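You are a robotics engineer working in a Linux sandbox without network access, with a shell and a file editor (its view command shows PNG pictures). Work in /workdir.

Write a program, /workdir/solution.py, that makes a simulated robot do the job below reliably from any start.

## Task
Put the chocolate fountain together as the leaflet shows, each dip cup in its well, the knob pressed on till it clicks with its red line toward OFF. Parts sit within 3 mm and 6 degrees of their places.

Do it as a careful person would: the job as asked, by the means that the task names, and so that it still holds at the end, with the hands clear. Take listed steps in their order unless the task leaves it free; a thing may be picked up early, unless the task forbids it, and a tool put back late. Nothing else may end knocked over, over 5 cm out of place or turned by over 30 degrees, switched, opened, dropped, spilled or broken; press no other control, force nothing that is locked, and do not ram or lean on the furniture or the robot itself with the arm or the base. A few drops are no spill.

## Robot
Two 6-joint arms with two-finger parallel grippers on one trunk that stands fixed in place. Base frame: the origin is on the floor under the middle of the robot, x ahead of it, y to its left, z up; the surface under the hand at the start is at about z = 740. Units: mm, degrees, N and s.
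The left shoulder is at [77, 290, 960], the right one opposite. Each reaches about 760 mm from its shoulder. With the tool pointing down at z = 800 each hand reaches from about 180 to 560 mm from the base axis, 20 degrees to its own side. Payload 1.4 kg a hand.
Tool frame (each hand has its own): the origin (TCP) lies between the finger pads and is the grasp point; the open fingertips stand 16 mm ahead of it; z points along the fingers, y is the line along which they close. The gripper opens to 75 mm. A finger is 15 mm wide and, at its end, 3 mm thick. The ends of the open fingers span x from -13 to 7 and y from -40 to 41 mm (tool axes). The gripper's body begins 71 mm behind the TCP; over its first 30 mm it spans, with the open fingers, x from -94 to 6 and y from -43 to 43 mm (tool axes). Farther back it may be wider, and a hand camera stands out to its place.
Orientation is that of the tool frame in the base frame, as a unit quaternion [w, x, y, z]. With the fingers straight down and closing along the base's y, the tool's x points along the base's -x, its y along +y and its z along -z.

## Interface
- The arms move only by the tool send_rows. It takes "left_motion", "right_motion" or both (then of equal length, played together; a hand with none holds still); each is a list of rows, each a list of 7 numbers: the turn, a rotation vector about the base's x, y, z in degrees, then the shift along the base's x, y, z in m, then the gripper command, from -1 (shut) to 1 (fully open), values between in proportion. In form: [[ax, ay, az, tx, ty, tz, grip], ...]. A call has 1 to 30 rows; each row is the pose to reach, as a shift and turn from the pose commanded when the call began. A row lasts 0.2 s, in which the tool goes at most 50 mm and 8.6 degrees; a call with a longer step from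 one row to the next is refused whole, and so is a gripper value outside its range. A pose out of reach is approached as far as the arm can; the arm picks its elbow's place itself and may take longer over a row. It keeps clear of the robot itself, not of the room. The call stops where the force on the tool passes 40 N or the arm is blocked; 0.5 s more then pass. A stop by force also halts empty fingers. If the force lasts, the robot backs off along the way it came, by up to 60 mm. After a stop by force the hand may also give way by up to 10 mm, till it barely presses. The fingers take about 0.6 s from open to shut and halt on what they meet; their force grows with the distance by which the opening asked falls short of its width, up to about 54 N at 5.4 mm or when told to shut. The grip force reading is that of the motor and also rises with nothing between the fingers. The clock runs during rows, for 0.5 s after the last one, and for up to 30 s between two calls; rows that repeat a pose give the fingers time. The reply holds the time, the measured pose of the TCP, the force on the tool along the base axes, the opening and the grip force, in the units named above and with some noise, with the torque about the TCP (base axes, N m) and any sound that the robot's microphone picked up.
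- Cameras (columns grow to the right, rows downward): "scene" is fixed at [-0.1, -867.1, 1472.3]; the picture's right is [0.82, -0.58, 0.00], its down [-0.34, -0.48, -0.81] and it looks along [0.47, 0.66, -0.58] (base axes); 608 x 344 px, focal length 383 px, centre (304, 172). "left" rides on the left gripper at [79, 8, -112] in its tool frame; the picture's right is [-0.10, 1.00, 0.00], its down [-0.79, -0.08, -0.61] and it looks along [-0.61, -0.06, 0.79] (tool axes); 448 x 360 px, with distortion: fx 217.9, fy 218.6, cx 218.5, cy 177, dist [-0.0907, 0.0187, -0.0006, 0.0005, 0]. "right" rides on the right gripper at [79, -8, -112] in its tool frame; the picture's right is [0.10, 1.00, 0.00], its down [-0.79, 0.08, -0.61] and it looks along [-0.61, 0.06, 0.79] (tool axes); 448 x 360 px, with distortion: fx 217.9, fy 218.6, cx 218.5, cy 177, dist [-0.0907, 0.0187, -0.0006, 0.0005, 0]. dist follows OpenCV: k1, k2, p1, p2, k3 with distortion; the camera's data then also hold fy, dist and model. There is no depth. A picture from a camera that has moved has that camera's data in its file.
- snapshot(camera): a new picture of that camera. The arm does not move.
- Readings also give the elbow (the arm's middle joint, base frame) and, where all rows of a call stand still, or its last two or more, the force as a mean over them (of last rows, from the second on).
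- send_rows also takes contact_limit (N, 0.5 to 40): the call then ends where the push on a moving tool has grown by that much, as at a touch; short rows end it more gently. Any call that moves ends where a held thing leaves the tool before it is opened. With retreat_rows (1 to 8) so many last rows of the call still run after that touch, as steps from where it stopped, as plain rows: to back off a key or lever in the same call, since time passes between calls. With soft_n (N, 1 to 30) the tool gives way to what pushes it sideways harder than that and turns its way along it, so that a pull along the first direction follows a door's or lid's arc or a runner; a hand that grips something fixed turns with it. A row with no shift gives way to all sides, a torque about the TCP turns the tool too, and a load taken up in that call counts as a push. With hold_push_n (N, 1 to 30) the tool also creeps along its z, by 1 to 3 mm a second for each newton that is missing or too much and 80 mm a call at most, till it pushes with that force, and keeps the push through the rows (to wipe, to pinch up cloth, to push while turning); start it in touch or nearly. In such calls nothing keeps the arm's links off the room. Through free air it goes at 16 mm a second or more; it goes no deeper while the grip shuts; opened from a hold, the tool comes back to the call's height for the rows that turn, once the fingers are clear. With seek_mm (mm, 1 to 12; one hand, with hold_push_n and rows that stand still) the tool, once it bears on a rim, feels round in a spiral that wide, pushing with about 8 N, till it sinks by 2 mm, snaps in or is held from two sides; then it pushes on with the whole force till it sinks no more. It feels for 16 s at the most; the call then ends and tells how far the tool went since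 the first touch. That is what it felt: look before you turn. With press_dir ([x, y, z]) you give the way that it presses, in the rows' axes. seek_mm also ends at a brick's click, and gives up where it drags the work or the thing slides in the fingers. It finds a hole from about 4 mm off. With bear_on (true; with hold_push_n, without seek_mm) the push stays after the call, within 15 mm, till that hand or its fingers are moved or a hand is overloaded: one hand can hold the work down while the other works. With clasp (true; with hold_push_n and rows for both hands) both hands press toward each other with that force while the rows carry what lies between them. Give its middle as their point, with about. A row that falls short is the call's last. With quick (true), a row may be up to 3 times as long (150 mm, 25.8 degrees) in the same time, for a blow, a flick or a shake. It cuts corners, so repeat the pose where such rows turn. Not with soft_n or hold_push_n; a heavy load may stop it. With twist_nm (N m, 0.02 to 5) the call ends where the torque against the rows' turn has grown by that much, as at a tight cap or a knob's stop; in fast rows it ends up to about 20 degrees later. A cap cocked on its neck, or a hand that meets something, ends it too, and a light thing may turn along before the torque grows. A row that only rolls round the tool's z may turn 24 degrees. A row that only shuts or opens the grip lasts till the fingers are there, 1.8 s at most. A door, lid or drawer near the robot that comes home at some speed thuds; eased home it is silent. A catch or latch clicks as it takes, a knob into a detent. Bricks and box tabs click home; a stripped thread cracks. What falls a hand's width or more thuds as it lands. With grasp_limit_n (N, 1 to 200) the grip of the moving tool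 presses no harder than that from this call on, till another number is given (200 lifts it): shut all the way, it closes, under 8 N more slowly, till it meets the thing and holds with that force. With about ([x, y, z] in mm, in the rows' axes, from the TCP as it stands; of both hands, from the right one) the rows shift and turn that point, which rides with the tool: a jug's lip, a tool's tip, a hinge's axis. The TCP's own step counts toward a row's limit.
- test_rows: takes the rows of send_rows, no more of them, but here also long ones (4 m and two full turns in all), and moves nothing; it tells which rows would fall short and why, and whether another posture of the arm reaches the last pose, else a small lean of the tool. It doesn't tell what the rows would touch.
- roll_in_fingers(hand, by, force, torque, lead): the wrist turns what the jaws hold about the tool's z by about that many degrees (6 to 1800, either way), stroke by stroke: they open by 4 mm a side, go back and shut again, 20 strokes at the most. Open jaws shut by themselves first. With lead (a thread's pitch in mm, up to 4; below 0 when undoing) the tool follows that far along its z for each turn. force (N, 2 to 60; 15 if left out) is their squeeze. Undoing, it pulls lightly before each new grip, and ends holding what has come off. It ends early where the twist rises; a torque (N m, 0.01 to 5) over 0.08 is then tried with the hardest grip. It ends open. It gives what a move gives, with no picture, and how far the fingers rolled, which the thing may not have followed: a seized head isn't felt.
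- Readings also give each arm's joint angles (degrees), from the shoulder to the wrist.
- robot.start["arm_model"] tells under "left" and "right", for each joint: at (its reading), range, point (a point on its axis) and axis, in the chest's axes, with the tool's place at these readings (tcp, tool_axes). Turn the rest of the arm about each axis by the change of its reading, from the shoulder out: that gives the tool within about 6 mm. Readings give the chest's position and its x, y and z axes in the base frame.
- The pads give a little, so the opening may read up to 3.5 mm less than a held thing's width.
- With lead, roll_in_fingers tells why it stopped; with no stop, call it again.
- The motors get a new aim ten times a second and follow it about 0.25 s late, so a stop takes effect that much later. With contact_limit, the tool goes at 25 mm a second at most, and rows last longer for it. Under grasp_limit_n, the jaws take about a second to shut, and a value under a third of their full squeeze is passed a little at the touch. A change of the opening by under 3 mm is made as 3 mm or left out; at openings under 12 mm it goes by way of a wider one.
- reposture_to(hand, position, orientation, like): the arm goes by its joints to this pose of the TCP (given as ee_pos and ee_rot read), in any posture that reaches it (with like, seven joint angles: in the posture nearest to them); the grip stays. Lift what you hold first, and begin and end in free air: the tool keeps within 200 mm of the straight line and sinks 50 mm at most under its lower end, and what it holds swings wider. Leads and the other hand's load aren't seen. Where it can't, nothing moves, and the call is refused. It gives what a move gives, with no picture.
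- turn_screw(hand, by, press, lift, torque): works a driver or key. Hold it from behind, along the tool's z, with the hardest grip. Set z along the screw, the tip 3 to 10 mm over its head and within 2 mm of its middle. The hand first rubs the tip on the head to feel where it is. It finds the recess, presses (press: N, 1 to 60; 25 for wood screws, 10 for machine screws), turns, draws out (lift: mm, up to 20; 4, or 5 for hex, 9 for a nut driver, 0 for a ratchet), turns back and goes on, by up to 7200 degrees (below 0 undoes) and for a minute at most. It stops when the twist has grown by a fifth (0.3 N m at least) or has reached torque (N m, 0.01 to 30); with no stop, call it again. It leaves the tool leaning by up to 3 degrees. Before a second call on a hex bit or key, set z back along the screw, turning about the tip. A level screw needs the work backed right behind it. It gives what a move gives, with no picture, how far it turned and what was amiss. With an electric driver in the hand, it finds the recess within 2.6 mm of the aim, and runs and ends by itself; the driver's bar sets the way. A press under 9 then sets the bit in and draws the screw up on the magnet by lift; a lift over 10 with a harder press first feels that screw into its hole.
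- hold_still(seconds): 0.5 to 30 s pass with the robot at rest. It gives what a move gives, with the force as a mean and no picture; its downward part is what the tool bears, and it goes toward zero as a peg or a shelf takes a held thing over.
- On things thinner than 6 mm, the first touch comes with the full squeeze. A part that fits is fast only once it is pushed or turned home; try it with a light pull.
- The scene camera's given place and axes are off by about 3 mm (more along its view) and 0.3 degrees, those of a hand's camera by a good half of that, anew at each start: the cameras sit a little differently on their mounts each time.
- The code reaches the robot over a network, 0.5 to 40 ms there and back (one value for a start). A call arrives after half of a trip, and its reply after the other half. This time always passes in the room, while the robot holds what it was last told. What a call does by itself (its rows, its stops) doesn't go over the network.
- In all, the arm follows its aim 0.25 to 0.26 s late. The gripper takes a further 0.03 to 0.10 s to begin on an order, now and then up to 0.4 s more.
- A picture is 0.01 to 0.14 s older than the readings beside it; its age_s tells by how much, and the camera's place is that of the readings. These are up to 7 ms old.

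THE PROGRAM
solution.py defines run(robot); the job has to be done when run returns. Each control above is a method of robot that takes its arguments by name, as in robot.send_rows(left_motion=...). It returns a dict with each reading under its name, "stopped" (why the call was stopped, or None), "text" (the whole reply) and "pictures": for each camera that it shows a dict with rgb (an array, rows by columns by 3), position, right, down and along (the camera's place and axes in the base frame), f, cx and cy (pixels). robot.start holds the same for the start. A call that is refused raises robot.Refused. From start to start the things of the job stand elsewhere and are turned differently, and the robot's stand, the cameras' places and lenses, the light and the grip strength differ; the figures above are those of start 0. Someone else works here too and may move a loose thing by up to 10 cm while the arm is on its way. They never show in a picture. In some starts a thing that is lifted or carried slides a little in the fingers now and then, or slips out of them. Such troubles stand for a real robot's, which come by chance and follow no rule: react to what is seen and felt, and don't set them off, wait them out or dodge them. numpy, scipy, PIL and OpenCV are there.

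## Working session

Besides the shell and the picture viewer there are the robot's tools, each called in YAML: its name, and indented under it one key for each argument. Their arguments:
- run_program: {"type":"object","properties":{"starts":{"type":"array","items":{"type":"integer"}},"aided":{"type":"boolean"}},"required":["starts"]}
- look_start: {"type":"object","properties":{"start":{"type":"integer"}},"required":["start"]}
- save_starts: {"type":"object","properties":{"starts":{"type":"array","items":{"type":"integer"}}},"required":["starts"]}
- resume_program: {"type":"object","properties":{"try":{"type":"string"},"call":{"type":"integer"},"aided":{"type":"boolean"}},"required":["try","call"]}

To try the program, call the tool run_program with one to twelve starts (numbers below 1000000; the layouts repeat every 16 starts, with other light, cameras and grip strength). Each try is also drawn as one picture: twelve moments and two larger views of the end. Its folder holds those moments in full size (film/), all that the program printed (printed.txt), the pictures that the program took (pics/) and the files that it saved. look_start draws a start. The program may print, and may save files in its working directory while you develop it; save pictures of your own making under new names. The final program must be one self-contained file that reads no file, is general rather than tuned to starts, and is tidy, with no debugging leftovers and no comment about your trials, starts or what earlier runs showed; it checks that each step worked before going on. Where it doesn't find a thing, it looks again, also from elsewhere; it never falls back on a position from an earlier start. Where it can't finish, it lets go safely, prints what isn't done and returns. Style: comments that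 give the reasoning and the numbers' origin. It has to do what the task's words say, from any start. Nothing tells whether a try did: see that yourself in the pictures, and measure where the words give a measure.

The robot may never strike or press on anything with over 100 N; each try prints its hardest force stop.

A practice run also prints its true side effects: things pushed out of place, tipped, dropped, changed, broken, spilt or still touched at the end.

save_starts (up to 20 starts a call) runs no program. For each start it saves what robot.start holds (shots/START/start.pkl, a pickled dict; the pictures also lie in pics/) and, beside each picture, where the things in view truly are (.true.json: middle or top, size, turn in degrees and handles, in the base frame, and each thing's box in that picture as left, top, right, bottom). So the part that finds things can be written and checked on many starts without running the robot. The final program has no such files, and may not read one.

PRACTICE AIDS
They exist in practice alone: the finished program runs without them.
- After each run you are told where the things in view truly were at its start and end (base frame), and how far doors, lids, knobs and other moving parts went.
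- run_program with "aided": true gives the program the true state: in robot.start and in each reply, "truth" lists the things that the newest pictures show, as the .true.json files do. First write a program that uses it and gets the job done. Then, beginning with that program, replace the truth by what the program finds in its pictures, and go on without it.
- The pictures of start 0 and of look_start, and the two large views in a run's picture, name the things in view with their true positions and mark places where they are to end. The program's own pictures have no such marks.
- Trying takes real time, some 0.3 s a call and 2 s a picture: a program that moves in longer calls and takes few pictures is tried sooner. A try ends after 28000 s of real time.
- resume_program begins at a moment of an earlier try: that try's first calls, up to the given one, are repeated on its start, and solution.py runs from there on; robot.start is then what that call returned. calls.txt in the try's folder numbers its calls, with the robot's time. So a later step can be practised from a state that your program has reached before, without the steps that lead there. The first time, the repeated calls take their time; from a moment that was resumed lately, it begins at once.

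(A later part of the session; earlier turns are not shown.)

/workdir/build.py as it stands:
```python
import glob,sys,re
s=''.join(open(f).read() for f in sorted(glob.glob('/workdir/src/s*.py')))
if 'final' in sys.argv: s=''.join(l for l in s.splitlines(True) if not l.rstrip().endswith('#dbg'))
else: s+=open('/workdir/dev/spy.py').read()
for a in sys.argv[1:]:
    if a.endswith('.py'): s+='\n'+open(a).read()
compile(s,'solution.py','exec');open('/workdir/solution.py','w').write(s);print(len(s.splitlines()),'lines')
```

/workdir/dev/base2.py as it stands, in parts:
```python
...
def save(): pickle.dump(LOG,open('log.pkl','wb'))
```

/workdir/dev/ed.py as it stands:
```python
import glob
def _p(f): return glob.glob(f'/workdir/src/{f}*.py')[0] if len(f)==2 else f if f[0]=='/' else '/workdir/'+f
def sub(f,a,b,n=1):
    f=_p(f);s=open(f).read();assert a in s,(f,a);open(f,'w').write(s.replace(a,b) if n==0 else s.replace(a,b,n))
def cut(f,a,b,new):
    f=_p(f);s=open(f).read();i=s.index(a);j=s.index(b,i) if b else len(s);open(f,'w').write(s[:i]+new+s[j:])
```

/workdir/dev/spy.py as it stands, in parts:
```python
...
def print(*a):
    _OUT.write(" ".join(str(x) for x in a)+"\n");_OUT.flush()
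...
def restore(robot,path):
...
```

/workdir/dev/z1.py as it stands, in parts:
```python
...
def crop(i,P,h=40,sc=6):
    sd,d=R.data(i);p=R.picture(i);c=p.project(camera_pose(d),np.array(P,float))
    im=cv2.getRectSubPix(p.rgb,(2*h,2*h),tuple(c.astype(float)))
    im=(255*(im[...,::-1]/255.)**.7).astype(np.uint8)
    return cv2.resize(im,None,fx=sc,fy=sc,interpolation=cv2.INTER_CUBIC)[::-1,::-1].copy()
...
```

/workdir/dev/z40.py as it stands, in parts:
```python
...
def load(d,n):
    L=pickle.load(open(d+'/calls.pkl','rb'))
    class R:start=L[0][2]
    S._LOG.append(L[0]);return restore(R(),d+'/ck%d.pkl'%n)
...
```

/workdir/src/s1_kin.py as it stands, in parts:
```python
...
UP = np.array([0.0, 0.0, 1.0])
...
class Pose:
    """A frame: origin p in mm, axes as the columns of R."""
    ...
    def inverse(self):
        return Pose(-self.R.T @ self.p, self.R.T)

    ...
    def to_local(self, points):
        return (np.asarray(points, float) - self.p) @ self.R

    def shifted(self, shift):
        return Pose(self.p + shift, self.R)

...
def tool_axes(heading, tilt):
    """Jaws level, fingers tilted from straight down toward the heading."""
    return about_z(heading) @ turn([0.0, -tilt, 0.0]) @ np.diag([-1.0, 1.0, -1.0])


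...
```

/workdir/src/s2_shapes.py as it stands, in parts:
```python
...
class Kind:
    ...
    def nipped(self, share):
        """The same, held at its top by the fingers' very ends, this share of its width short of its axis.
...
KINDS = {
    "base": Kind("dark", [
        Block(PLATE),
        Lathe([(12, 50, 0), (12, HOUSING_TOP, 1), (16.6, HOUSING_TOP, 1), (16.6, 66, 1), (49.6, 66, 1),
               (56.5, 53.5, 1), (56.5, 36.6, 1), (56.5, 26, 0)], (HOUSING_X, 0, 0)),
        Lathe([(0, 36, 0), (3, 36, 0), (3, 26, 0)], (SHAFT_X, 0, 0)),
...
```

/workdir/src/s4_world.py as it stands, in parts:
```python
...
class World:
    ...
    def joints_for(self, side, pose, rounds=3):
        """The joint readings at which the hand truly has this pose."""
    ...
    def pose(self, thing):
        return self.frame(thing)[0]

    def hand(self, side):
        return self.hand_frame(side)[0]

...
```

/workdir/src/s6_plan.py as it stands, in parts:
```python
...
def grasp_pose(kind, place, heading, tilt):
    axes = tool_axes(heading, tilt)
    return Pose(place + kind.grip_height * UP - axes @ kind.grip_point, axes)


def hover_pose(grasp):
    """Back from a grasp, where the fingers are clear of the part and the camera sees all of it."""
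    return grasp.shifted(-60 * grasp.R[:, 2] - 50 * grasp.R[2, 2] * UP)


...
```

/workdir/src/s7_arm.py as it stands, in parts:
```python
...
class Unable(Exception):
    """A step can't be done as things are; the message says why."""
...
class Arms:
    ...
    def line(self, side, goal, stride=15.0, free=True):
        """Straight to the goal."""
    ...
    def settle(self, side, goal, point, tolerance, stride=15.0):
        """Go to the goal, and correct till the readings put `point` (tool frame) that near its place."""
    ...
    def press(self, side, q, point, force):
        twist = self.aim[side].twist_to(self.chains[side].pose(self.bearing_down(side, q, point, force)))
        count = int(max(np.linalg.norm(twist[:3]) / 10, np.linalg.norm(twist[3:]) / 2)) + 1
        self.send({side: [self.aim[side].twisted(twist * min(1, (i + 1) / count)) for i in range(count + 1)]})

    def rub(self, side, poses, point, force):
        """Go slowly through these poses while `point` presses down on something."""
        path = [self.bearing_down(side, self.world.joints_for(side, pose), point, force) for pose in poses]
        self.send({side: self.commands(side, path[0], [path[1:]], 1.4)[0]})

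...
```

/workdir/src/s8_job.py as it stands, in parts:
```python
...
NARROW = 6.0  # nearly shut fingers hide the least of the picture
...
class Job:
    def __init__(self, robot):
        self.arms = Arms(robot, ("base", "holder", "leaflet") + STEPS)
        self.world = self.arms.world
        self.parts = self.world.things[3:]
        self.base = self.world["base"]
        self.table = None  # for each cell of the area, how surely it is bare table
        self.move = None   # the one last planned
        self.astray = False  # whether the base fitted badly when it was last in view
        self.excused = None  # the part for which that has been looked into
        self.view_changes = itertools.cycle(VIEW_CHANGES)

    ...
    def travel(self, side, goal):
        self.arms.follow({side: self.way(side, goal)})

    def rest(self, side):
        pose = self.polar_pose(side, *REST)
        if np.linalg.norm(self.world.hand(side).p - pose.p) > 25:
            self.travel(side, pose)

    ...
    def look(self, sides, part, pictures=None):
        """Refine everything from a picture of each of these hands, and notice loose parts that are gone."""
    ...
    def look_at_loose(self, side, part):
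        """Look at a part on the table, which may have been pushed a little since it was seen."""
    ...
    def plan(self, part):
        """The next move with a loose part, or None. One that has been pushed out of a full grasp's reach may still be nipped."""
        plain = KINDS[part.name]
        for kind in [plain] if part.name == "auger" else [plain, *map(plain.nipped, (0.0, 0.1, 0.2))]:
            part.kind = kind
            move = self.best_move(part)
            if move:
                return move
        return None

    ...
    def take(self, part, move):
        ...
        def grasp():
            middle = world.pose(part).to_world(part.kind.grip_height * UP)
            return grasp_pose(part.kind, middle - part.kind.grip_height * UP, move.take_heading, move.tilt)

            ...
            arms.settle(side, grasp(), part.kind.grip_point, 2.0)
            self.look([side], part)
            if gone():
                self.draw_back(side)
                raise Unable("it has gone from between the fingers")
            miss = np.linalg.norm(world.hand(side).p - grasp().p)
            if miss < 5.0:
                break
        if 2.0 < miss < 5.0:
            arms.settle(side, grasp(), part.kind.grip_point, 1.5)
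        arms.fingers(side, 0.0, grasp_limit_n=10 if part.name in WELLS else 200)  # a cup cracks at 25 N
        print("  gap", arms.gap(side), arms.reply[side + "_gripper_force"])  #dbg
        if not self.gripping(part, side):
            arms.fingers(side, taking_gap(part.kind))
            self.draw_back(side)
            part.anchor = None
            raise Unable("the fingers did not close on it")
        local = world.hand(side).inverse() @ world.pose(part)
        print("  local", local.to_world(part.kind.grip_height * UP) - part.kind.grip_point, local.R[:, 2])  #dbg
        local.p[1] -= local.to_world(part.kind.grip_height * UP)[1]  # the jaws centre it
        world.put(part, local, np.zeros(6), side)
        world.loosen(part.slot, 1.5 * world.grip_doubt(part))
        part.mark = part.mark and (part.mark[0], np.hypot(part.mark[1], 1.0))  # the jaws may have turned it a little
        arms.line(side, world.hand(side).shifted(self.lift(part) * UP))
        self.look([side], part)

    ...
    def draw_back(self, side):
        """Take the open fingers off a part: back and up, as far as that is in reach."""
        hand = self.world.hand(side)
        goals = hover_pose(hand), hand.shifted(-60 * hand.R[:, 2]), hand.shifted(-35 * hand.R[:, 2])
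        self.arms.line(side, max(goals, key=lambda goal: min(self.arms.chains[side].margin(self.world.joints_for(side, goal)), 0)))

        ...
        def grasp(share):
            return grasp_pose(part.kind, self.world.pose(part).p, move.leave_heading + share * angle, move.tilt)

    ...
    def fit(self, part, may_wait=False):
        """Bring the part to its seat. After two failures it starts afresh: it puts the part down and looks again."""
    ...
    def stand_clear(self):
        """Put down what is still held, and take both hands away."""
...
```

resume_program:
  try: "044_start106"
  call: 68
  aided: true

```text
start 106: the program ran to its end; ended at 292 s after 95 calls; force stops 0; side effects: none; picture: runs/046_start106/film.png
truly, at the start (base frame, mm): fountain base middle [500.0, 19.0, 777.0], turned -86.0 degrees; fountain basin middle [371.0, 361.0, 769.0], turned 24.0 degrees; long tower sleeve middle [530.0, 226.0, 762.0], turned -98.0 degrees; large fountain tier middle [628.0, 413.0, 756.0], turned -172.0 degrees; short tower sleeve middle [604.0, 263.0, 755.0], turned -12.0 degrees; medium fountain tier middle [398.0, -227.0, 756.0], turned -140.0 degrees; short tower sleeve middle [331.0, 7.0, 755.0], turned -63.0 degrees; small fountain tier middle [362.0, -371.0, 756.0], turned 93.0 degrees; fountain auger middle [587.0, -293.0, 864.0], turned -88.0 degrees; fountain crown middle [352.0, 140.0, 753.0], turned -79.0 degrees; pink dip cup middle [732.0, -294.0, 763.0], turned -168.0 degrees; teal dip cup middle [506.0, -387.0, 763.0], turned 99.0 degrees; yellow dip cup middle [643.0, -393.0, 763.0], turned 79.0 degrees; purple dip cup middle [571.0, -195.0, 763.0], turned -88.0 degrees; control knob middle [343.0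, -127.0, 749.0], turned -84.0 degrees; auger holder middle [587.0, -293.0, 770.0], turned -88.0 degrees
truly, at the end (base frame, mm): fountain base middle [500.0, 19.0, 777.0], turned -86.0 degrees; fountain basin middle [371.0, 361.0, 769.0], turned 24.0 degrees; long tower sleeve middle [530.0, 226.0, 762.0], turned -98.0 degrees; large fountain tier middle [628.0, 413.0, 756.0], turned -172.0 degrees; short tower sleeve middle [604.0, 263.0, 755.0], turned -12.0 degrees; medium fountain tier middle [398.0, -227.0, 756.0], turned -140.0 degrees; short tower sleeve middle [331.0, 7.0, 755.0], turned -63.0 degrees; small fountain tier middle [362.0, -371.0, 756.0], turned 93.0 degrees; fountain auger middle [587.0, -293.0, 864.0], turned -88.0 degrees; fountain crown middle [352.0, 140.0, 753.0], turned -79.0 degrees; pink dip cup middle [451.0, 134.0, 775.0], turned -142.0 degrees; teal dip cup middle [533.0, 140.0, 775.0], turned 166.0 degrees; yellow dip cup middle [469.0, -102.0, 775.0], turned 108.0 degrees; purple dip cup middle [549.0, -95.0, 775.0], turned -77.0 degrees; control knob middle [434.0, 14.0, 775.0], turned -87.0 degrees; auger holder middle [587.0, -293.0, 770.0], turned -88.0 degrees
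```

resume_program:
  try: "029_start37"
  call: 199
  aided: true

```text
start 37: the program ran to its end; ended at 293 s after 0 calls; force stops 0; side effects: none; picture: runs/047_start37/film.png
truly, at the start (base frame, mm): fountain base middle [506.0, -70.0, 777.0], turned -90.0 degrees; fountain basin middle [375.0, 205.0, 769.0], turned 100.0 degrees; long tower sleeve middle [566.0, 150.0, 762.0], turned -68.0 degrees; large fountain tier middle [752.0, 290.0, 756.0], turned 6.0 degrees; short tower sleeve middle [392.0, 362.0, 755.0], turned -152.0 degrees; medium fountain tier middle [330.0, -339.0, 756.0], turned -10.0 degrees; short tower sleeve middle [357.0, -174.0, 755.0], turned 140.0 degrees; small fountain tier middle [366.0, -528.0, 756.0], turned 140.0 degrees; fountain auger middle [604.0, -447.0, 864.0], turned -104.0 degrees; fountain crown middle [326.0, 68.0, 753.0], turned -21.0 degrees; pink dip cup middle [493.0, -421.0, 763.0], turned -21.0 degrees; teal dip cup middle [466.0, -535.0, 763.0], turned -168.0 degrees; yellow dip cup middle [438.0, -337.0, 763.0], turned -137.0 degrees; purple dip cup middle [552.0, -298.0, 763.0], turned 39.0 degrees; control knob middle [339.0, -52.0, 749.0], turned -25.0 degrees; auger holder middle [604.0, -447.0, 770.0], turned -104.0 degrees
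truly, at the end (base frame, mm): fountain base middle [506.0, -70.0, 777.0], turned -90.0 degrees; fountain basin middle [524.0, -70.0, 835.0], turned 64.0 degrees; long tower sleeve middle [523.0, -70.0, 878.0], turned -91.0 degrees; large fountain tier middle [752.0, 290.0, 756.0], turned 6.0 degrees; short tower sleeve middle [392.0, 362.0, 755.0], turned -152.0 degrees; medium fountain tier middle [330.0, -339.0, 756.0], turned -10.0 degrees; small fountain tier middle [366.0, -528.0, 756.0], turned 140.0 degrees; fountain auger middle [604.0, -447.0, 864.0], turned -104.0 degrees; fountain crown middle [326.0, 68.0, 753.0], turned -21.0 degrees; pink dip cup middle [467.0, 48.0, 775.0], turned 38.0 degrees; teal dip cup middle [546.0, 47.0, 775.0], turned -105.0 degrees; yellow dip cup middle [465.0, -187.0, 775.0], turned -106.0 degrees; purple dip cup middle [544.0, -188.0, 775.0], turned 51.0 degrees; fountain leaflet middle [746.0, -24.0, 873.0], turned -96.0 degrees; auger holder middle [604.0, -447.0, 770.0], turned -104.0 degrees
Traceback (most recent call last):
  File "solution.py", line 2234, in run
    try:_run(Spy(robot))
        ~~~~^^^^^^^^^^^^
  File "solution.py", line 2248, in _run
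    job=restore(robot,f)
  File "solution.py", line 2227, in restore
    w.counter=d['counter'] if 'counter' in d else d['overhang'][0][1][0]-300
                                                  ~^^^^^^^^^^^^
KeyError: 'overhang'
```

```bash
cd /workdir; grep -v "direct\|jump" runs/046_start106/out.txt | awk '/^pink cup/{n++} n>=3' | cut -c1-200 | head -40; python3 - <<'E'
import pickle
for f in ('runs/029_start37/ck7.pkl','runs/044_start106/ck2.pkl'):
    d=pickle.load(open(f,'rb'));print(list(d),d['state'].shape,d['table'].shape,d['things'][3])
d=pickle.load(open('runs/029_start37/ck7.pkl','rb'));d['counter']=683.;pickle.dump(d,open('runs/029_start37/ck7.pkl','wb'))
E
```

```text
pink cup 232.0
  plan 630.3 right [64.7 -0.8 24. ] None
  sightings []
  #67 r0.94 base 0.00 rest [-0.8 -0.4 -0.2] | pink c 0.94/67 nudge [1.6 1.3 0.  0.  0. ] seat [ 311.4 -519.8  -12. ] lean 0.0 | err [-1.3 -1.6  0.5] tilt 0 
  settle 3 [-6.9  1.6 -0.6] [ 0.  -0.2  0.1]
  JUMP
  #71 r0.96 base 0.00 rest [-1.5 -0.6 -1.3] | pink c 0.96/53 nudge [1.7 1.3 0.  0.  0. ] seat [ 311.5 -519.8  -12. ] lean 0.0 | err [-1.3 -1.6  0.5] tilt 0 
  settle 3 [-4.9  0.1  5.3] [ 0.1  0.5 -0. ]
  JUMP
  #75 r0.98 base 0.00 rest [-0.5  0.8 -1.2] | pink c 0.98/54 nudge [1.7 1.3 0.  0.  0. ] seat [ 311.5 -519.8  -12. ] lean 0.0 | err [-1.3 -1.6  0.5] tilt 0 
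  settle 3 [-8.4  1.4  0.3] [ 0.1 -0.4 -0. ]
  JUMP
  #79 r1.00 base 0.00 rest [-1.   0.  -1.1] | pink c 1.00/53 nudge [1.7 1.3 0.  0.  0. ] seat [ 311.5 -519.8  -12. ] lean 0.0 | err [-1.3 -1.6  0.5] tilt 0 
  gap 47.2 7.2
  local [-1.8 -0.3  6.9] [-0.9  0.  -0.4]
  JUMP
  #82 r0.90 base 0.00 rest [-0.8  0.  -0.9] | pink c 0.90/39 nudge [ 0.9  0.5  0.4  0.8 -0.4] seat [ 308.3 -519.5    2. ] lean 1.4 | err [-1.1 -2.8  0.5] tilt 1 
  #85 r0.58 base 0.84 rest [ 0.4 -0.3 -0.2] | pink c 0.85/39 nudge [ 0.5  0.5  0.1  0.8 -0.4] seat [-0.9 -3.  29.5] lean 0.9 | err [-1.9 -0.4 -0.1] tilt 1 [('long sleeve', 0.22), ('short sleeve', 0.11
  #87 r0.62 base 0.78 rest [ 0.5 -0.4 -0.3] | pink c 0.93/40 nudge [ 0.5  0.6  0.   0.9 -0.5] seat [-0.3  1.3 19. ] lean 0.3 | err [-1.7 -0.5  0.5] tilt 0 [('long sleeve', 0.31), ('crown', 0.34)]
  dip [0. 0.] [ 0.5 -0.3 17.9] [0.7 1.2 8. ] [-0.8, -0.6, 1.1]
  #91 r0.62 base 0.69 rest [ 0.8 -0.2 -0.1] | pink c 1.00/21 nudge [-0.   0.7  0.5  0.9  0.2] seat [-0.7  0.1  0.9] lean 0.4 | err [-0.8 -0.8  0.4] tilt 2 [('long sleeve', 0.31), ('crown', 0.27)]
  down [-0.7  0.1  0.9] [2.6, 4.7, -2.8]
  check 0.97 [-2.2  0.1  0.1] 2.3
  #94 r0.58 base 0.72 rest [ 0.5 -0.5  0.4] | pink c 0.74/45 nudge [-0.1  0.5  0.4 -0.2  0. ] seat [-0.3  0.4  0.4] lean 0.2 | err [0.5 0.6 0.9] tilt 0 [('long sleeve', 0.15), ('short sleeve', 0.3), (
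['call', 'state', 'spread', 'q', 'looked', 'things', 'aim', 'mounts', 'opening', 'lag', 'hue', 'table', 'truth', 'chest'] (216,) (220, 494) ((array([-67. ,   0. ,  26.5]), array([[ 0.4529077 ,  0.89155741,  0.        ],
       [-0.89155741,  0.4529077 ,  0.        ],
       [ 0.        ,  0.        ,  1.        ]])), 0, (np.float64(152.2860199161637), np.float64(0.66990354195998)))
['call', 'state', 'spread', 'q', 'looked', 'counter', 'things', 'aim', 'mounts', 'opening', 'lag', 'hue', 'table', 'truth', 'chest'] (216,) (220, 494) ((array([-66.2,   0. ,  26.5]), array([[ 0.9928563 ,  0.11931623,  0.        ],
       [-0.11931623,  0.9928563 ,  0.        ],
       [ 0.        ,  0.        ,  1.        ]])), 0, (np.float64(95.6180889133534), np.float64(1.2543394492075652)))
```

resume_program:
  try: "029_start37"
  call: 199
  aided: true

```text
start 37: the program ran to its end; ended at 338 s after 29 calls; force stops 0; side effects: none; picture: runs/048_start37/film.png
truly, at the start (base frame, mm): fountain base middle [506.0, -70.0, 777.0], turned -90.0 degrees; fountain basin middle [375.0, 205.0, 769.0], turned 100.0 degrees; long tower sleeve middle [566.0, 150.0, 762.0], turned -68.0 degrees; large fountain tier middle [752.0, 290.0, 756.0], turned 6.0 degrees; short tower sleeve middle [392.0, 362.0, 755.0], turned -152.0 degrees; medium fountain tier middle [330.0, -339.0, 756.0], turned -10.0 degrees; short tower sleeve middle [357.0, -174.0, 755.0], turned 140.0 degrees; small fountain tier middle [366.0, -528.0, 756.0], turned 140.0 degrees; fountain auger middle [604.0, -447.0, 864.0], turned -104.0 degrees; fountain crown middle [326.0, 68.0, 753.0], turned -21.0 degrees; pink dip cup middle [493.0, -421.0, 763.0], turned -21.0 degrees;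 teal dip cup middle [466.0, -535.0, 763.0], turned -168.0 degrees; yellow dip cup middle [438.0, -337.0, 763.0], turned -137.0 degrees; purple dip cup middle [552.0, -298.0, 763.0], turned 39.0 degrees; control knob middle [339.0, -52.0, 749.0], turned -25.0 degrees; auger holder middle [604.0, -447.0, 770.0], turned -104.0 degrees
truly, at the end (base frame, mm): fountain base middle [506.0, -70.0, 777.0], turned -90.0 degrees; fountain basin middle [524.0, -70.0, 835.0], turned 64.0 degrees; long tower sleeve middle [524.0, -70.0, 878.0], turned -91.0 degrees; large fountain tier middle [524.0, -71.0, 908.0], turned -16.0 degrees; medium fountain tier middle [330.0, -339.0, 756.0], turned -10.0 degrees; short tower sleeve middle [357.0, -174.0, 755.0], turned 140.0 degrees; small fountain tier middle [366.0, -528.0, 756.0], turned 140.0 degrees; fountain auger middle [604.0, -447.0, 864.0], turned -104.0 degrees; pink dip cup middle [467.0, 48.0, 775.0], turned 38.0 degrees; teal dip cup middle [546.0, 47.0, 775.0], turned -105.0 degrees; yellow dip cup middle [465.0, -187.0, 775.0], turned -106.0 degrees; purple dip cup middle [544.0, -188.0, 775.0], turned 51.0 degrees; control knob middle [440.0, -69.0, 775.0], turned -91.0 degrees; auger holder middle [604.0, -447.0, 770.0], turned -104.0 degrees
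```

```bash
cd /workdir; grep -v "jump" runs/048_start37/out.txt | cut -c1-200 | head -40; grep -v "jump" runs/029_start37/out.txt | awk '/^@ 7/,0' | cut -c1-200 | head -20
```

```text
/workdir/runs/029_start37/ck7.pkl
large tier 292.8
  direct 55.4 take [    146.3 1000000. ] leave [9.9 7. ]
  plan 55.4 left [ 57.3  -0.8 320.9] None
  sightings []
  #2 l0.68 base 0.00 rest [-0.1 -0.7 -0.1] | large  0.68/131 nudge [4.1 2.5 0.  0.  0. ] seat [ 226.2  363.1 -152. ] lean 0.0 | err [-1.8  3.1 -0. ] tilt 0 
  settle 1 [-0.5 -0.2  2.4] [ 0.1 -0.1 -0.2]
  JUMP
  #4 l0.75 base 0.00 rest [ 2.   0.3 -3.7] | large  0.75/114 nudge [4.3 2.5 0.  0.  0. ] seat [ 226.4  363.1 -152. ] lean 0.0 | err [-1.6  3.1 -0. ] tilt 0 
  settle 2 [ 0.6 -0.2  0.6] [ 0.   0.2 -0.1]
  JUMP
  #7 l0.78 base 0.00 rest [ 3.3  0.9 -5.5] | large  0.78/108 nudge [4.3 2.6 0.  0.  0. ] seat [ 226.4  363.1 -152. ] lean 0.0 | err [-1.6  3.1 -0. ] tilt 0 
  settle 2 [-0.3  0.1  0.5] [-0.   0.3 -0. ]
  gap 38.0 52.8
  local [4.3 0.4 1.8] [-0.8 -0.  -0.5]
  JUMP
  #12 l0.83 base 0.00 rest [ 2.6  0.7 -4.4] | large  0.83/100 nudge [ 4.  -0.2 -0.9 -0.  -0.5] seat [ 223.6  362.4 -143.6] lean 1.5 | err [-4.   2.4  1.4] tilt 2 
  #15 l0.74 base 0.00 rest [ 0.2 -0.1 -0. ] | large  0.70/101 nudge [ 4.7 -0.2 -1.   0.1 -0.4] seat [-3.3  2.8 16.2] lean 1.8 | err [-2.   0.4  0.2] tilt 3 
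  #17 l0.76 base 0.00 rest [ 0.2 -0.3  0. ] | large  0.72/100 nudge [ 5.2 -0.2 -1.1  0.1 -0.3] seat [-2.   0.2  8.6] lean 1.1 | err [-1.8  1.   0.6] tilt 2 
  #19 l0.76 base 0.00 rest [ 0.3 -0.8 -0. ] | large  0.70/100 nudge [ 5.7 -0.1 -1.   0.1 -0.6] seat [-1.3 -0.2  8.2] lean 0.7 | err [-1.1  0.7  1.2] tilt 2 
  #21 l0.77 base 0.00 rest [ 0.3 -1.1  0. ] | large  0.72/100 nudge [ 6.  -0.1 -1.1  0.2 -0.8] seat [-1.6  0.4  7.9] lean 0.6 | err [-0.4  0.3  0.9] tilt 2 
  dip [ 0. -0.] [-0.8  1.   7.3] [0.4 0.1 1.9] [-0.1, -0.4, -0.2]
  #25 l0.75 base 0.00 rest [ 0.1 -0.9  0.2] | large  0.71/101 nudge [ 6.2 -0.  -1.1  0.2 -0.9] seat [-0.3 -1.3  0.9] lean 0.6 | err [-1.5 -0.2  0.8] tilt 1 
  down [-0.3 -1.3  0.9] [2.6, -1.8, -0.9]
  check 0.65 [ 0.4  0.1 -0.3] 0.5
  #28 l0.69 base 0.00 rest [-0.3 -1.   0. ] | large  0.64/128 nudge [ 0.   0.1 -0.1  0.1 -0.1] seat [ 0.1  0.1 -0.1] lean 0.2 | err [ 0.1  1.1 -0.1] tilt 0 
@ 7 call 199
large tier 292.8
  direct 42.5 take [     33.2 1000000. ] leave [9.7 7.1]
  plan 42.5 left [ 55.9  -0.7 321. ] None
  sightings []
  #201 l0.70 base 0.00 rest [-0.1 -0.6 -0.2] | large  0.70/133 nudge [4.2 2.5 0.  0.  0. ] seat [ 226.7  363.  -152. ] lean 0.0 | err [-0.7  3.  -0. ] tilt 0 
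  settle 3 [-0.5 -0.5 -2.8] [-0.  -0.3  0.1]
  #205 l0.67 base 0.00 rest [ 0.2  0.2 -0.3] | large  0.67/102 nudge [4.4 2.4 0.  0.  0. ] seat [ 226.9  363.  -152. ] lean 0.0 | err [-0.5  3.  -0. ] tilt 0 
  settle 3 [ 1.2  0.  -0.3] [0. 0. 0.]
  gap 0.0 39.7
  UNABLE the fingers did not close on it
large tier 317.4
  MISSING ['large tier']
large  1.16
  direct 1000006.7 take [1000000. 1000000.] leave [9.2 7.1]
  plan 1000006.7 right [ 31.8 317.  387.1] None
  UNABLE no grasp is in reach and clear of other things
large tier 340.8
  direct 1000006.7 take [1000000. 1000000.] leave [9.2 7.1]
  plan 1000006.7 right [ 31.8 317.  387.1] None
```

```bash
cd /workdir; cat > dev/e18.py <<'E'
def _run(robot):
    job=restore(robot,'/workdir/runs/029_start37/ck7.pkl');w,a=job.world,job.arms;part=job.parts[7]
    p=w.pose(part).p;job.rest('right');a.opening['left']=NARROW
    g=grasp_pose(part.kind,p-[40,0,0],0,55);job.travel('left',hover_pose(g));job.look(['left'],part);p=w.pose(part).p
    a.line('left',grasp_pose(part.kind,p-[40,0,0],0,55))
    a.line('left',grasp_pose(part.kind,p+[PUSH-26,0,0],0,55),5,free=False);job.draw_back('left')
    print('PUSHED',[t['centre'] for t in robot.snapshot(camera='left')['truth'] if 'large' in t['name']])
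    part.anchor=None
    try:job.fit(part)
    except Unable as e:print('FAILED',e)
    job.stand_clear()
PUSH=30
E
python3 build.py dev/e18.py
```

```text
2251 lines
```

resume_program:
  try: "029_start37"
  call: 199
  aided: true

```text
start 37: the program ran to its end; ended at 572 s after 158 calls; force stops 0; side effects: none; picture: runs/049_start37/film.png
truly, at the start (base frame, mm): fountain base middle [506.0, -70.0, 777.0], turned -90.0 degrees; fountain basin middle [375.0, 205.0, 769.0], turned 100.0 degrees; long tower sleeve middle [566.0, 150.0, 762.0], turned -68.0 degrees; large fountain tier middle [752.0, 290.0, 756.0], turned 6.0 degrees; short tower sleeve middle [392.0, 362.0, 755.0], turned -152.0 degrees; medium fountain tier middle [330.0, -339.0, 756.0], turned -10.0 degrees; short tower sleeve middle [357.0, -174.0, 755.0], turned 140.0 degrees; small fountain tier middle [366.0, -528.0, 756.0], turned 140.0 degrees; fountain auger middle [604.0, -447.0, 864.0], turned -104.0 degrees; fountain crown middle [326.0, 68.0, 753.0], turned -21.0 degrees; pink dip cup middle [493.0, -421.0, 763.0], turned -21.0 degrees; teal dip cup middle [466.0, -535.0, 763.0], turned -168.0 degrees; yellow dip cup middle [438.0, -337.0, 763.0], turned -137.0 degrees; purple dip cup middle [552.0, -298.0, 763.0], turned 39.0 degrees; control knob middle [339.0, -52.0, 749.0], turned -25.0 degrees; auger holder middle [604.0, -447.0, 770.0], turned -104.0 degrees
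truly, at the end (base frame, mm): fountain base middle [506.0, -70.0, 777.0], turned -90.0 degrees; fountain basin middle [524.0, -70.0, 835.0], turned 64.0 degrees; long tower sleeve middle [523.0, -70.0, 878.0], turned -91.0 degrees; large fountain tier middle [801.0, 288.0, 756.0], turned 3.0 degrees; short tower sleeve middle [392.0, 362.0, 755.0], turned -152.0 degrees; medium fountain tier middle [330.0, -339.0, 756.0], turned -10.0 degrees; short tower sleeve middle [357.0, -174.0, 755.0], turned 140.0 degrees; small fountain tier middle [366.0, -528.0, 756.0], turned 140.0 degrees; fountain auger middle [604.0, -447.0, 864.0], turned -104.0 degrees; fountain crown middle [326.0, 68.0, 753.0], turned -21.0 degrees; pink dip cup middle [467.0, 48.0, 775.0], turned 38.0 degrees; teal dip cup middle [546.0, 47.0, 775.0], turned -105.0 degrees; yellow dip cup middle [465.0, -187.0, 775.0], turned -106.0 degrees; purple dip cup middle [544.0, -188.0, 775.0], turned 51.0 degrees; control knob middle [440.0, -69.0, 775.0], turned -91.0 degrees; auger holder middle [604.0, -447.0, 770.0], turned -104.0 degrees
```

```bash
cd /workdir; grep -v "jump" runs/049_start37/out.txt | cut -c1-200 | head -60
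```

```text
  #2 l0.73 base 0.00 rest [-0.2 -1.3 -0.1] | large  0.73/115 nudge [3.9 1.5 0.  0.  0. ] seat [ 226.  362. -152.] lean 0.0 | err [-2.  2. -0.] tilt 0 
PUSHED [[768.0, 290.0, 756.0]]
large tier 307.1
  MISSING ['large tier']
large  1.39
  direct 521.7 take [   3800.8 1000000. ] leave [9.4 7.5]
  plan 521.7 left [ 59.2  -0.9 322.2] None
  sightings []
  #28 l0.72 base 0.00 rest [ 0.   0.4 -0.1] | large  0.72/129 nudge [-0.3 -1.9  0.   0.   0. ] seat [ 241.1  361.4 -152. ] lean 0.0 | err [-2.9  1.4 -0. ] tilt 0 
  settle 3 [-8.3  0.5 -1.5] [-0.  -0.2 -0.1]
  JUMP
  #32 l0.75 base 0.00 rest [ 0.7  0.9 -3.6] | large  0.75/84 nudge [-0.2 -1.9  0.   0.   0. ] seat [ 241.3  361.4 -152. ] lean 0.0 | err [-2.7  1.4 -0. ] tilt 0 
  settle 3 [-13.2   0.9  -5.6] [ 0.3 -0.8 -0.1]
  JUMP
  #36 l0.75 base 0.00 rest [-2.1  0.4 -7.1] | large  0.75/85 nudge [-0.2 -1.9  0.   0.   0. ] seat [ 241.3  361.4 -152. ] lean 0.0 | err [-2.7  1.4 -0. ] tilt 0 
  settle 3 [-9.5  0.1  8.4] [-0.   0.3  0.1]
  JUMP
  #40 l0.81 base 0.00 rest [ 4.1 -0.  -8.2] | large  0.81/103 nudge [-0.2 -1.9  0.   0.   0. ] seat [ 241.3  361.4 -152. ] lean 0.0 | err [-2.7  1.4 -0. ] tilt 0 
  gap 0.0 38.2
  UNABLE the fingers did not close on it
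large tier 367.5
  MISSING ['large tier']
large  0.73
  UNABLE no grasp is in reach and clear of other things
large tier 392.5
  UNABLE no grasp is in reach and clear of other things
large tier 392.5
  MISSING []
  UNABLE no grasp is in reach and clear of other things
large tier 424.0
  UNABLE no grasp is in reach and clear of other things
large tier 424.0
  MISSING []
  UNABLE no grasp is in reach and clear of other things
large tier 465.7
  UNABLE no grasp is in reach and clear of other things
large tier 465.7
  MISSING []
  UNABLE no grasp is in reach and clear of other things
large tier 499.0
  UNABLE no grasp is in reach and clear of other things
large tier 499.0
  MISSING []
  UNABLE no grasp is in reach and clear of other things
large tier 531.1
  UNABLE no grasp is in reach and clear of other things
large tier 531.1
  MISSING []
  UNABLE no grasp is in reach and clear of other things
FAILED the large tier: no grasp is in reach and clear of other things
```

```bash
cd /workdir; for d in runs/0[34]*_start{5,21,37,53,69,85}; do [ -f $d/out.txt ] && { echo $d; awk '/^@ 7/,/^@ 8/' $d/out.txt | grep -E "plan|settle|gap|local|UNABLE" | head -8 | cut -c1-70 | tr '\n' '|'; echo; }; done; cat > dev/e19.py <<'E'
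def _run(robot):
    job=restore(robot,'/workdir/runs/029_start37/ck7.pkl');w,a=job.world,job.arms;part=job.parts[7]
    job.rest('right');a.opening['left']=NARROW
    T=lambda tag:print('TRUE',tag,[(t['centre'],t['tilt']) for t in robot.snapshot(camera='left')['truth'] if 'large' in t['name']],a.reply['left_force'])
    tip=np.array([7.,0,16]);axes=tool_axes(0,48)
    for force in (3,6,10):
        def pose(back,up):return Pose(w.pose(part).p+[-36-back,0,7+up]-axes@tip,axes)
        job.travel('left',hover_pose(pose(0,10)));job.look_at_loose('left',part);T('before')
        a.settle('left',pose(0,10),tip,2.0);job.look(['left'],part);a.settle('left',pose(0,4),tip,2.0)
        a.press('left',w.joints_for('left',pose(0,0)),tip,force);T('pressed')
        a.rub('left',[pose(b,0) for b in np.linspace(0,25,6)],tip,force);T('dragged %d'%force)
        a.line('left',w.hand('left').shifted(20*UP));job.draw_back('left');job.look_at_loose('left',part)
E
python3 build.py dev/e19.py
```

```text
runs/032_start37

runs/033_start37
  plan 58.1 left [ 57.3  -0.9 320.8] None|  settle 1 [-1.  -0.3  1.9] [-0.  -0.  -0.2]|  settle 1 [ 1.3 -0.7  1.1] [-0.1 -0.1 -0. ]|  settle 3 [-0.3  1.3  1.1] [ 0.3  0.4 -0.1]|  gap 38.0 53.2|  local [ 4.4 -0.4  1.5] [-0.8 -0.  -0.5]|  UNABLE it would not go into its seat|  replan 3.4 Move(side='left', tilt=np.float64(57.34861892985335), tak|
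runs/047_start37

runs/048_start37

runs/049_start37

runs/036_start69
  plan 45.6 left [ 57.1  -0.9 320.8] None|  settle 2 [ 0.3 -1.   1.2] [0.  0.4 0. ]|  settle 1 [ 0.9 -1.1 -0.4] [-0.   0.4  0.1]|  gap 38.1 52.8|  local [ 2.   0.9 -0.8] [-0.8  0.  -0.5]|
runs/041_start85
  plan 45.4 left [ 57.1  -1.7 320.3] None|  settle 2 [ 0.4 -0.9  1.5] [-0.   0.  -0.3]|  settle 3 [-0.3 -0.2 -0.6] [ 0. -0. -0.]|  gap 38.1 53.4|  local [-0.7  0.3  0.4] [-0.8 -0.  -0.5]|
2251 lines
```

resume_program:
  try: "029_start37"
  call: 199
  aided: true

```text
start 37: the program ran to its end; ended at 347 s after 40 calls; force stops 0; side effects: none; picture: runs/050_start37/film.png
truly, at the start (base frame, mm): fountain base middle [506.0, -70.0, 777.0], turned -90.0 degrees; fountain basin middle [375.0, 205.0, 769.0], turned 100.0 degrees; long tower sleeve middle [566.0, 150.0, 762.0], turned -68.0 degrees; large fountain tier middle [752.0, 290.0, 756.0], turned 6.0 degrees; short tower sleeve middle [392.0, 362.0, 755.0], turned -152.0 degrees; medium fountain tier middle [330.0, -339.0, 756.0], turned -10.0 degrees; short tower sleeve middle [357.0, -174.0, 755.0], turned 140.0 degrees; small fountain tier middle [366.0, -528.0, 756.0], turned 140.0 degrees; fountain auger middle [604.0, -447.0, 864.0], turned -104.0 degrees; fountain crown middle [326.0, 68.0, 753.0], turned -21.0 degrees; pink dip cup middle [493.0, -421.0, 763.0], turned -21.0 degrees; teal dip cup middle [466.0, -535.0, 763.0], turned -168.0 degrees; yellow dip cup middle [438.0, -337.0, 763.0], turned -137.0 degrees; purple dip cup middle [552.0, -298.0, 763.0], turned 39.0 degrees; control knob middle [339.0, -52.0, 749.0], turned -25.0 degrees; auger holder middle [604.0, -447.0, 770.0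], turned -104.0 degrees
truly, at the end (base frame, mm): fountain base middle [506.0, -70.0, 777.0], turned -90.0 degrees; fountain basin middle [524.0, -70.0, 835.0], turned 64.0 degrees; long tower sleeve middle [523.0, -70.0, 878.0], turned -91.0 degrees; large fountain tier middle [755.0, 290.0, 756.0], turned 6.0 degrees; short tower sleeve middle [392.0, 362.0, 755.0], turned -152.0 degrees; medium fountain tier middle [330.0, -339.0, 756.0], turned -10.0 degrees; short tower sleeve middle [357.0, -174.0, 755.0], turned 140.0 degrees; small fountain tier middle [366.0, -528.0, 756.0], turned 140.0 degrees; fountain auger middle [604.0, -447.0, 864.0], turned -104.0 degrees; teal dip cup middle [546.0, 47.0, 775.0], turned -105.0 degrees; yellow dip cup middle [465.0, -187.0, 775.0], turned -106.0 degrees; purple dip cup middle [544.0, -188.0, 775.0], turned 51.0 degrees; control knob middle [440.0, -69.0, 775.0], turned -91.0 degrees; fountain leaflet middle [746.0, -24.0, 873.0], turned -96.0 degrees; auger holder middle [604.0, -447.0, 770.0], turned -104.0 degrees; pebble sink mat middle [975.0, 206.0, 1132.0], turned 171.0 degrees
```

```bash
cd /workdir; grep -v "jump" runs/050_start37/out.txt | cut -c1-160 | head -60
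```

```text
  sightings []
  #2 l0.84 base 0.00 rest [-0.  -0.8 -0.1] | large  0.84/122 nudge [4.3 2.7 0.  0.  0. ] seat [ 226.4  363.2 -152. ] lean 0.0 | err [-1.6  3.2 -0. ] tilt 0 
TRUE before [([752.0, 290.0, 756.0], 0)] [-13.4, -0.5, 0.9]
  settle 1 [-1.5 -0.9  1.3] [ 0.2 -0.1 -0.2]
  JUMP
  #5 l0.78 base 0.00 rest [ 1.4  0.3 -2.7] | large  0.78/63 nudge [4.4 2.7 0.  0.  0. ] seat [ 226.5  363.2 -152. ] lean 0.0 | err [-1.5  3.2 -0. ] tilt 0 
  settle 1 [-0.5 -0.1  1.8] [ 0.3  0.1 -0.3]
TRUE pressed [([753.0, 290.0, 756.0], 0)] [11.5, 0.0, 0.8]
TRUE dragged 3 [([753.0, 290.0, 756.0], 0)] [11.7, 0.2, -1.5]
  sightings []
  #13 l0.81 base 0.00 rest [ 0.3 -0.  -0.2] | large  0.81/108 nudge [4.5 2.8 0.  0.  0. ] seat [ 226.6  363.4 -152. ] lean 0.0 | err [-2.4  3.4 -0. ] tilt 0 
  sightings []
  #15 l0.81 base 0.00 rest [ 0.1  0.1 -0.2] | large  0.81/120 nudge [4.5 2.3 0.  0.  0. ] seat [ 226.6  362.8 -152. ] lean 0.0 | err [-2.4  2.8 -0. ] tilt 0 
TRUE before [([753.0, 290.0, 756.0], 0)] [-4.7, -0.4, -0.3]
  settle 2 [-0.2 -0.2  0.7] [-0.  -0.2  0.1]
  JUMP
  #19 l0.84 base 0.00 rest [ 1.5  0.7 -3.2] | large  0.84/64 nudge [4.7 2.2 0.  0.  0. ] seat [ 226.8  362.8 -152. ] lean 0.0 | err [-2.2  2.8 -0. ] tilt 0 
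  settle 1 [0.4 0.3 3. ] [ 0.2  0.6 -0.2]
TRUE pressed [([753.0, 290.0, 756.0], 0)] [-4.1, 0.2, 7.5]
TRUE dragged 6 [([754.0, 290.0, 756.0], 0)] [5.7, 0.3, 2.3]
  sightings []
  #27 l0.80 base 0.00 rest [ 0.3  0.4 -0.4] | large  0.80/109 nudge [5.2 1.2 0.  0.  0. ] seat [ 227.2  361.8 -152. ] lean 0.0 | err [-2.8  1.8 -0. ] tilt 0 
  sightings []
  #29 l0.81 base 0.00 rest [ 0.1  0.3 -0.3] | large  0.81/121 nudge [5.4 0.7 0.  0.  0. ] seat [ 227.5  361.3 -152. ] lean 0.0 | err [-2.5  1.3 -0. ] tilt 0 
TRUE before [([754.0, 290.0, 756.0], 0)] [-3.5, -0.9, -0.8]
  settle 1 [0.6 0.7 2.1] [ 0.  -0.2  0.1]
  JUMP
  #32 l0.79 base 0.00 rest [ 2.2 -0.1 -3.6] | large  0.79/67 nudge [5.6 0.7 0.  0.  0. ] seat [ 227.7  361.3 -152. ] lean 0.0 | err [-2.3  1.3 -0. ] tilt 0 
  settle 1 [-0.6 -0.4  2.1] [ 0. -0.  0.]
TRUE pressed [([756.0, 290.0, 756.0], 0)] [4.4, -0.1, 9.7]
TRUE dragged 10 [([755.0, 290.0, 756.0], 0)] [5.8, 0.3, 5.0]
  sightings []
  #40 l0.79 base 0.00 rest [ 0.5 -0.  -0.5] | large  0.79/108 nudge [6.5 0.8 0.  0.  0. ] seat [ 228.6  361.4 -152. ] lean 0.0 | err [-2.4  1.4 -0. ] tilt 0 
```

```bash
cd /workdir/dev; PYTHONPATH=. python3 - <<'E'
from ed import *
sub('s8','''        self.view_changes =''','''        self.too_far = None  # the part that a full grasp has fallen short of
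        self.view_changes =''')
cut('s8','        plain = KINDS[part.name]','            part.kind = kind','''        plain = KINDS[part.name]
        nips = [] if part.name == "auger" else [plain.nipped(0.0), plain.nipped(0.12)]
        for kind in nips if part is self.too_far and nips else [plain, *nips]:
''')
sub('s8','''        if 2.0 < miss < 5.0:
''','''        if part.kind is KINDS[part.name] and world.hand(side).to_local(grasp().p)[2] > 7.0:
            self.too_far = part  # the fingers end short of its axis, and would squeeze it away
            self.draw_back(side)
            raise Unable("the hand does not get far enough")
        if 2.0 < miss < 5.0:
''')
sub('s8','''        local = world.hand(side).inverse() @ world.pose(part)
        print("  local"''','''        local, self.too_far = world.hand(side).inverse() @ world.pose(part), None
        print("  local"''')
E
cd ..; python3 build.py dev/e18.py; grep -h "  local" runs/0[34]*/out.txt | sed 's/\[ */[/g' | awk '{gsub(/[][]/,"");print $4}' | sort -n | awk '{a[NR]=$1}END{print NR,a[1],a[int(NR*.01)],a[int(NR*.5)],a[int(NR*.99)],a[NR-3],a[NR-2],a[NR-1],a[NR]}'; grep -h "  settle" runs/049_start37/out.txt | head -3
```

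```text
2257 lines
780 -2.6 -2.1 -0. 1.5 1.8 1.9 2.2 6.9
  settle 3 [-8.3  0.5 -1.5] [-0.  -0.2 -0.1]
  settle 3 [-13.2   0.9  -5.6] [ 0.3 -0.8 -0.1]
  settle 3 [-9.5  0.1  8.4] [-0.   0.3  0.1]
```

resume_program:
  try: "029_start37"
  call: 199
  aided: true

```text
start 37: the program ran to its end; ended at 534 s after 147 calls; force stops 0; side effects: none; picture: runs/051_start37/film.png
truly, at the start (base frame, mm): fountain base middle [506.0, -70.0, 777.0], turned -90.0 degrees; fountain basin middle [375.0, 205.0, 769.0], turned 100.0 degrees; long tower sleeve middle [566.0, 150.0, 762.0], turned -68.0 degrees; large fountain tier middle [752.0, 290.0, 756.0], turned 6.0 degrees; short tower sleeve middle [392.0, 362.0, 755.0], turned -152.0 degrees; medium fountain tier middle [330.0, -339.0, 756.0], turned -10.0 degrees; short tower sleeve middle [357.0, -174.0, 755.0], turned 140.0 degrees; small fountain tier middle [366.0, -528.0, 756.0], turned 140.0 degrees; fountain auger middle [604.0, -447.0, 864.0], turned -104.0 degrees; fountain crown middle [326.0, 68.0, 753.0], turned -21.0 degrees; pink dip cup middle [493.0, -421.0, 763.0], turned -21.0 degrees; teal dip cup middle [466.0, -535.0, 763.0], turned -168.0 degrees; yellow dip cup middle [438.0, -337.0, 763.0], turned -137.0 degrees; purple dip cup middle [552.0, -298.0, 763.0], turned 39.0 degrees; control knob middle [339.0, -52.0, 749.0], turned -25.0 degrees; auger holder middle [604.0, -447.0, 770.0], turned -104.0 degrees
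truly, at the end (base frame, mm): fountain base middle [506.0, -70.0, 777.0], turned -90.0 degrees; fountain basin middle [524.0, -70.0, 835.0], turned 64.0 degrees; long tower sleeve middle [523.0, -70.0, 878.0], turned -91.0 degrees; large fountain tier middle [822.0, 296.0, 756.0], turned 0.0 degrees; medium fountain tier middle [330.0, -339.0, 756.0], turned -10.0 degrees; short tower sleeve middle [357.0, -174.0, 755.0], turned 140.0 degrees; small fountain tier middle [366.0, -528.0, 756.0], turned 140.0 degrees; fountain auger middle [604.0, -447.0, 864.0], turned -104.0 degrees; fountain crown middle [326.0, 68.0, 753.0], turned -21.0 degrees; pink dip cup middle [467.0, 48.0, 775.0], turned 38.0 degrees; teal dip cup middle [546.0, 47.0, 775.0], turned -105.0 degrees; yellow dip cup middle [465.0, -187.0, 775.0], turned -106.0 degrees; purple dip cup middle [544.0, -188.0, 775.0], turned 51.0 degrees; control knob middle [440.0, -69.0, 775.0], turned -91.0 degrees; auger holder middle [604.0, -447.0, 770.0], turned -104.0 degrees
```

```bash
cd /workdir; grep -v "jump" runs/051_start37/out.txt | cut -c1-180 | head -60
```

```text
  #2 l0.76 base 0.00 rest [-0.1 -1.3 -0.1] | large  0.76/115 nudge [3.9 1.5 0.  0.  0. ] seat [ 226.  362. -152.] lean 0.0 | err [-2.  2. -0.] tilt 0 
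PUSHED [[767.0, 290.0, 756.0]]
large tier 307.4
  MISSING ['large tier']
large  1.41
  direct 474.0 take [   3789.7 1000000. ] leave [9.4 7.5]
  plan 474.0 left [ 59.1  -1.  322.9] None
  sightings []
  JUMP
  #28 l0.71 base 0.00 rest [-2.6  1.4 -0.9] | large  0.71/127 nudge [-1.3 -0.9  0.   0.   0. ] seat [ 240.7  362.9 -152. ] lean 0.0 | err [-2.3  2.9 -0. ] tilt 0 
  settle 3 [-3.7  0.4  7.5] [-0.1  1.  -0.1]
  JUMP
  #32 l0.70 base 0.00 rest [ 7.4  1.7 -6.5] | large  0.70/84 nudge [-0.2 -1.   0.   0.   0. ] seat [ 241.7  362.7 -152. ] lean 0.0 | err [-1.3  2.7 -0. ] tilt 0 
  settle 3 [-15.2   2.3  -5.2] [-0.2 -1.6 -0.1]
  JUMP
  #36 l0.76 base 0.00 rest [ 3.2  1.  -7.9] | large  0.76/94 nudge [-0.2 -1.   0.   0.   0. ] seat [ 241.7  362.7 -152. ] lean 0.0 | err [-1.3  2.7 -0. ] tilt 0 
  settle 3 [-12.8   0.8   8.2] [-0.3 -1.  -0.1]
  JUMP
  #40 l0.82 base 0.00 rest [ 6.5  2.2 -7.6] | large  0.82/104 nudge [-0.2 -1.1  0.   0.   0. ] seat [ 241.7  362.7 -152. ] lean 0.0 | err [-1.3  2.7 -0. ] tilt 0 
  UNABLE the hand does not get far enough
large tier 364.1
  direct 210.8 take [    188. 1000000.] leave [4.4 1.8]
  plan 210.8 left [ 60.5   3.9 320.9] None
  sightings []
  #43 l0.68 base 0.00 rest [ 0.1  0.3 -0.8] | large  0.68/126 nudge [-1.2 -1.6  0.   0.   0. ] seat [ 240.7  362.1 -152. ] lean 0.0 | err [-2.3  2.1 -0. ] tilt 0 
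  settle 1 [-1.1 -0.7  0.5] [-0.1 -0.2 -0.1]
  JUMP
  #45 l0.80 base 0.00 rest [ 1.4 -1.  -3.3] | large  0.80/111 nudge [-1.  -1.6  0.   0.   0. ] seat [ 240.9  362.2 -152. ] lean 0.0 | err [-2.1  2.2 -0. ] tilt 0 
  settle 1 [ 0.4 -0.3 -1.3] [-0.   0.2  0. ]
  JUMP
  #47 l0.75 base 0.00 rest [ 2.8 -1.  -5.4] | large  0.75/95 nudge [-1.  -1.6  0.   0.   0. ] seat [ 240.9  362.2 -152. ] lean 0.0 | err [-2.1  2.2 -0. ] tilt 0 
  settle 1 [ 0.1 -0.2 -0.1] [ 0.1 -0.2  0. ]
  gap 0.0 37.6
  UNABLE the fingers did not close on it
large tier 394.5
  MISSING ['large tier']
large  0.83
  UNABLE no grasp is in reach and clear of other things
large tier 419.3
  UNABLE no grasp is in reach and clear of other things
large tier 419.3
  MISSING []
  UNABLE no grasp is in reach and clear of other things
large tier 445.4
  UNABLE no grasp is in reach and clear of other things
large tier 445.4
  MISSING []
  UNABLE no grasp is in reach and clear of other things
large tier 481.3
  UNABLE no grasp is in reach and clear of other things
large tier 481.3
  MISSING []
  UNABLE no grasp is in reach and clear of other things
large tier 508.7
  UNABLE no grasp is in reach and clear of other things
large tier 508.7
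  MISSING []
  UNABLE no grasp is in reach and clear of other things
large tier 534.5
  UNABLE no grasp is in reach and clear of other things
```

```bash
cd /workdir; ls runs/051_start37/pics | grep -E "^2(4[3-9]|5[0-3])_.*png"; python3 -c "
from PIL import Image
import glob
f=sorted(glob.glob('runs/051_start37/pics/*_left.png'));f=[x for x in f if 244<=int(x.split('/')[-1][:3])<=246]
print(f)
o=Image.new('RGB',(1500,750))
for i,n in enumerate(f[-2:]):o.paste(Image.open(n).crop((124,90,324,290)).resize((750,750),Image.LANCZOS),(750*i,0))
o.save('v/a.png')"
```

```text
244_left.png
245_right.png
247_left.png
248_right.png
250_left.png
251_right.png
253_left.png
['runs/051_start37/pics/244_left.png']
```

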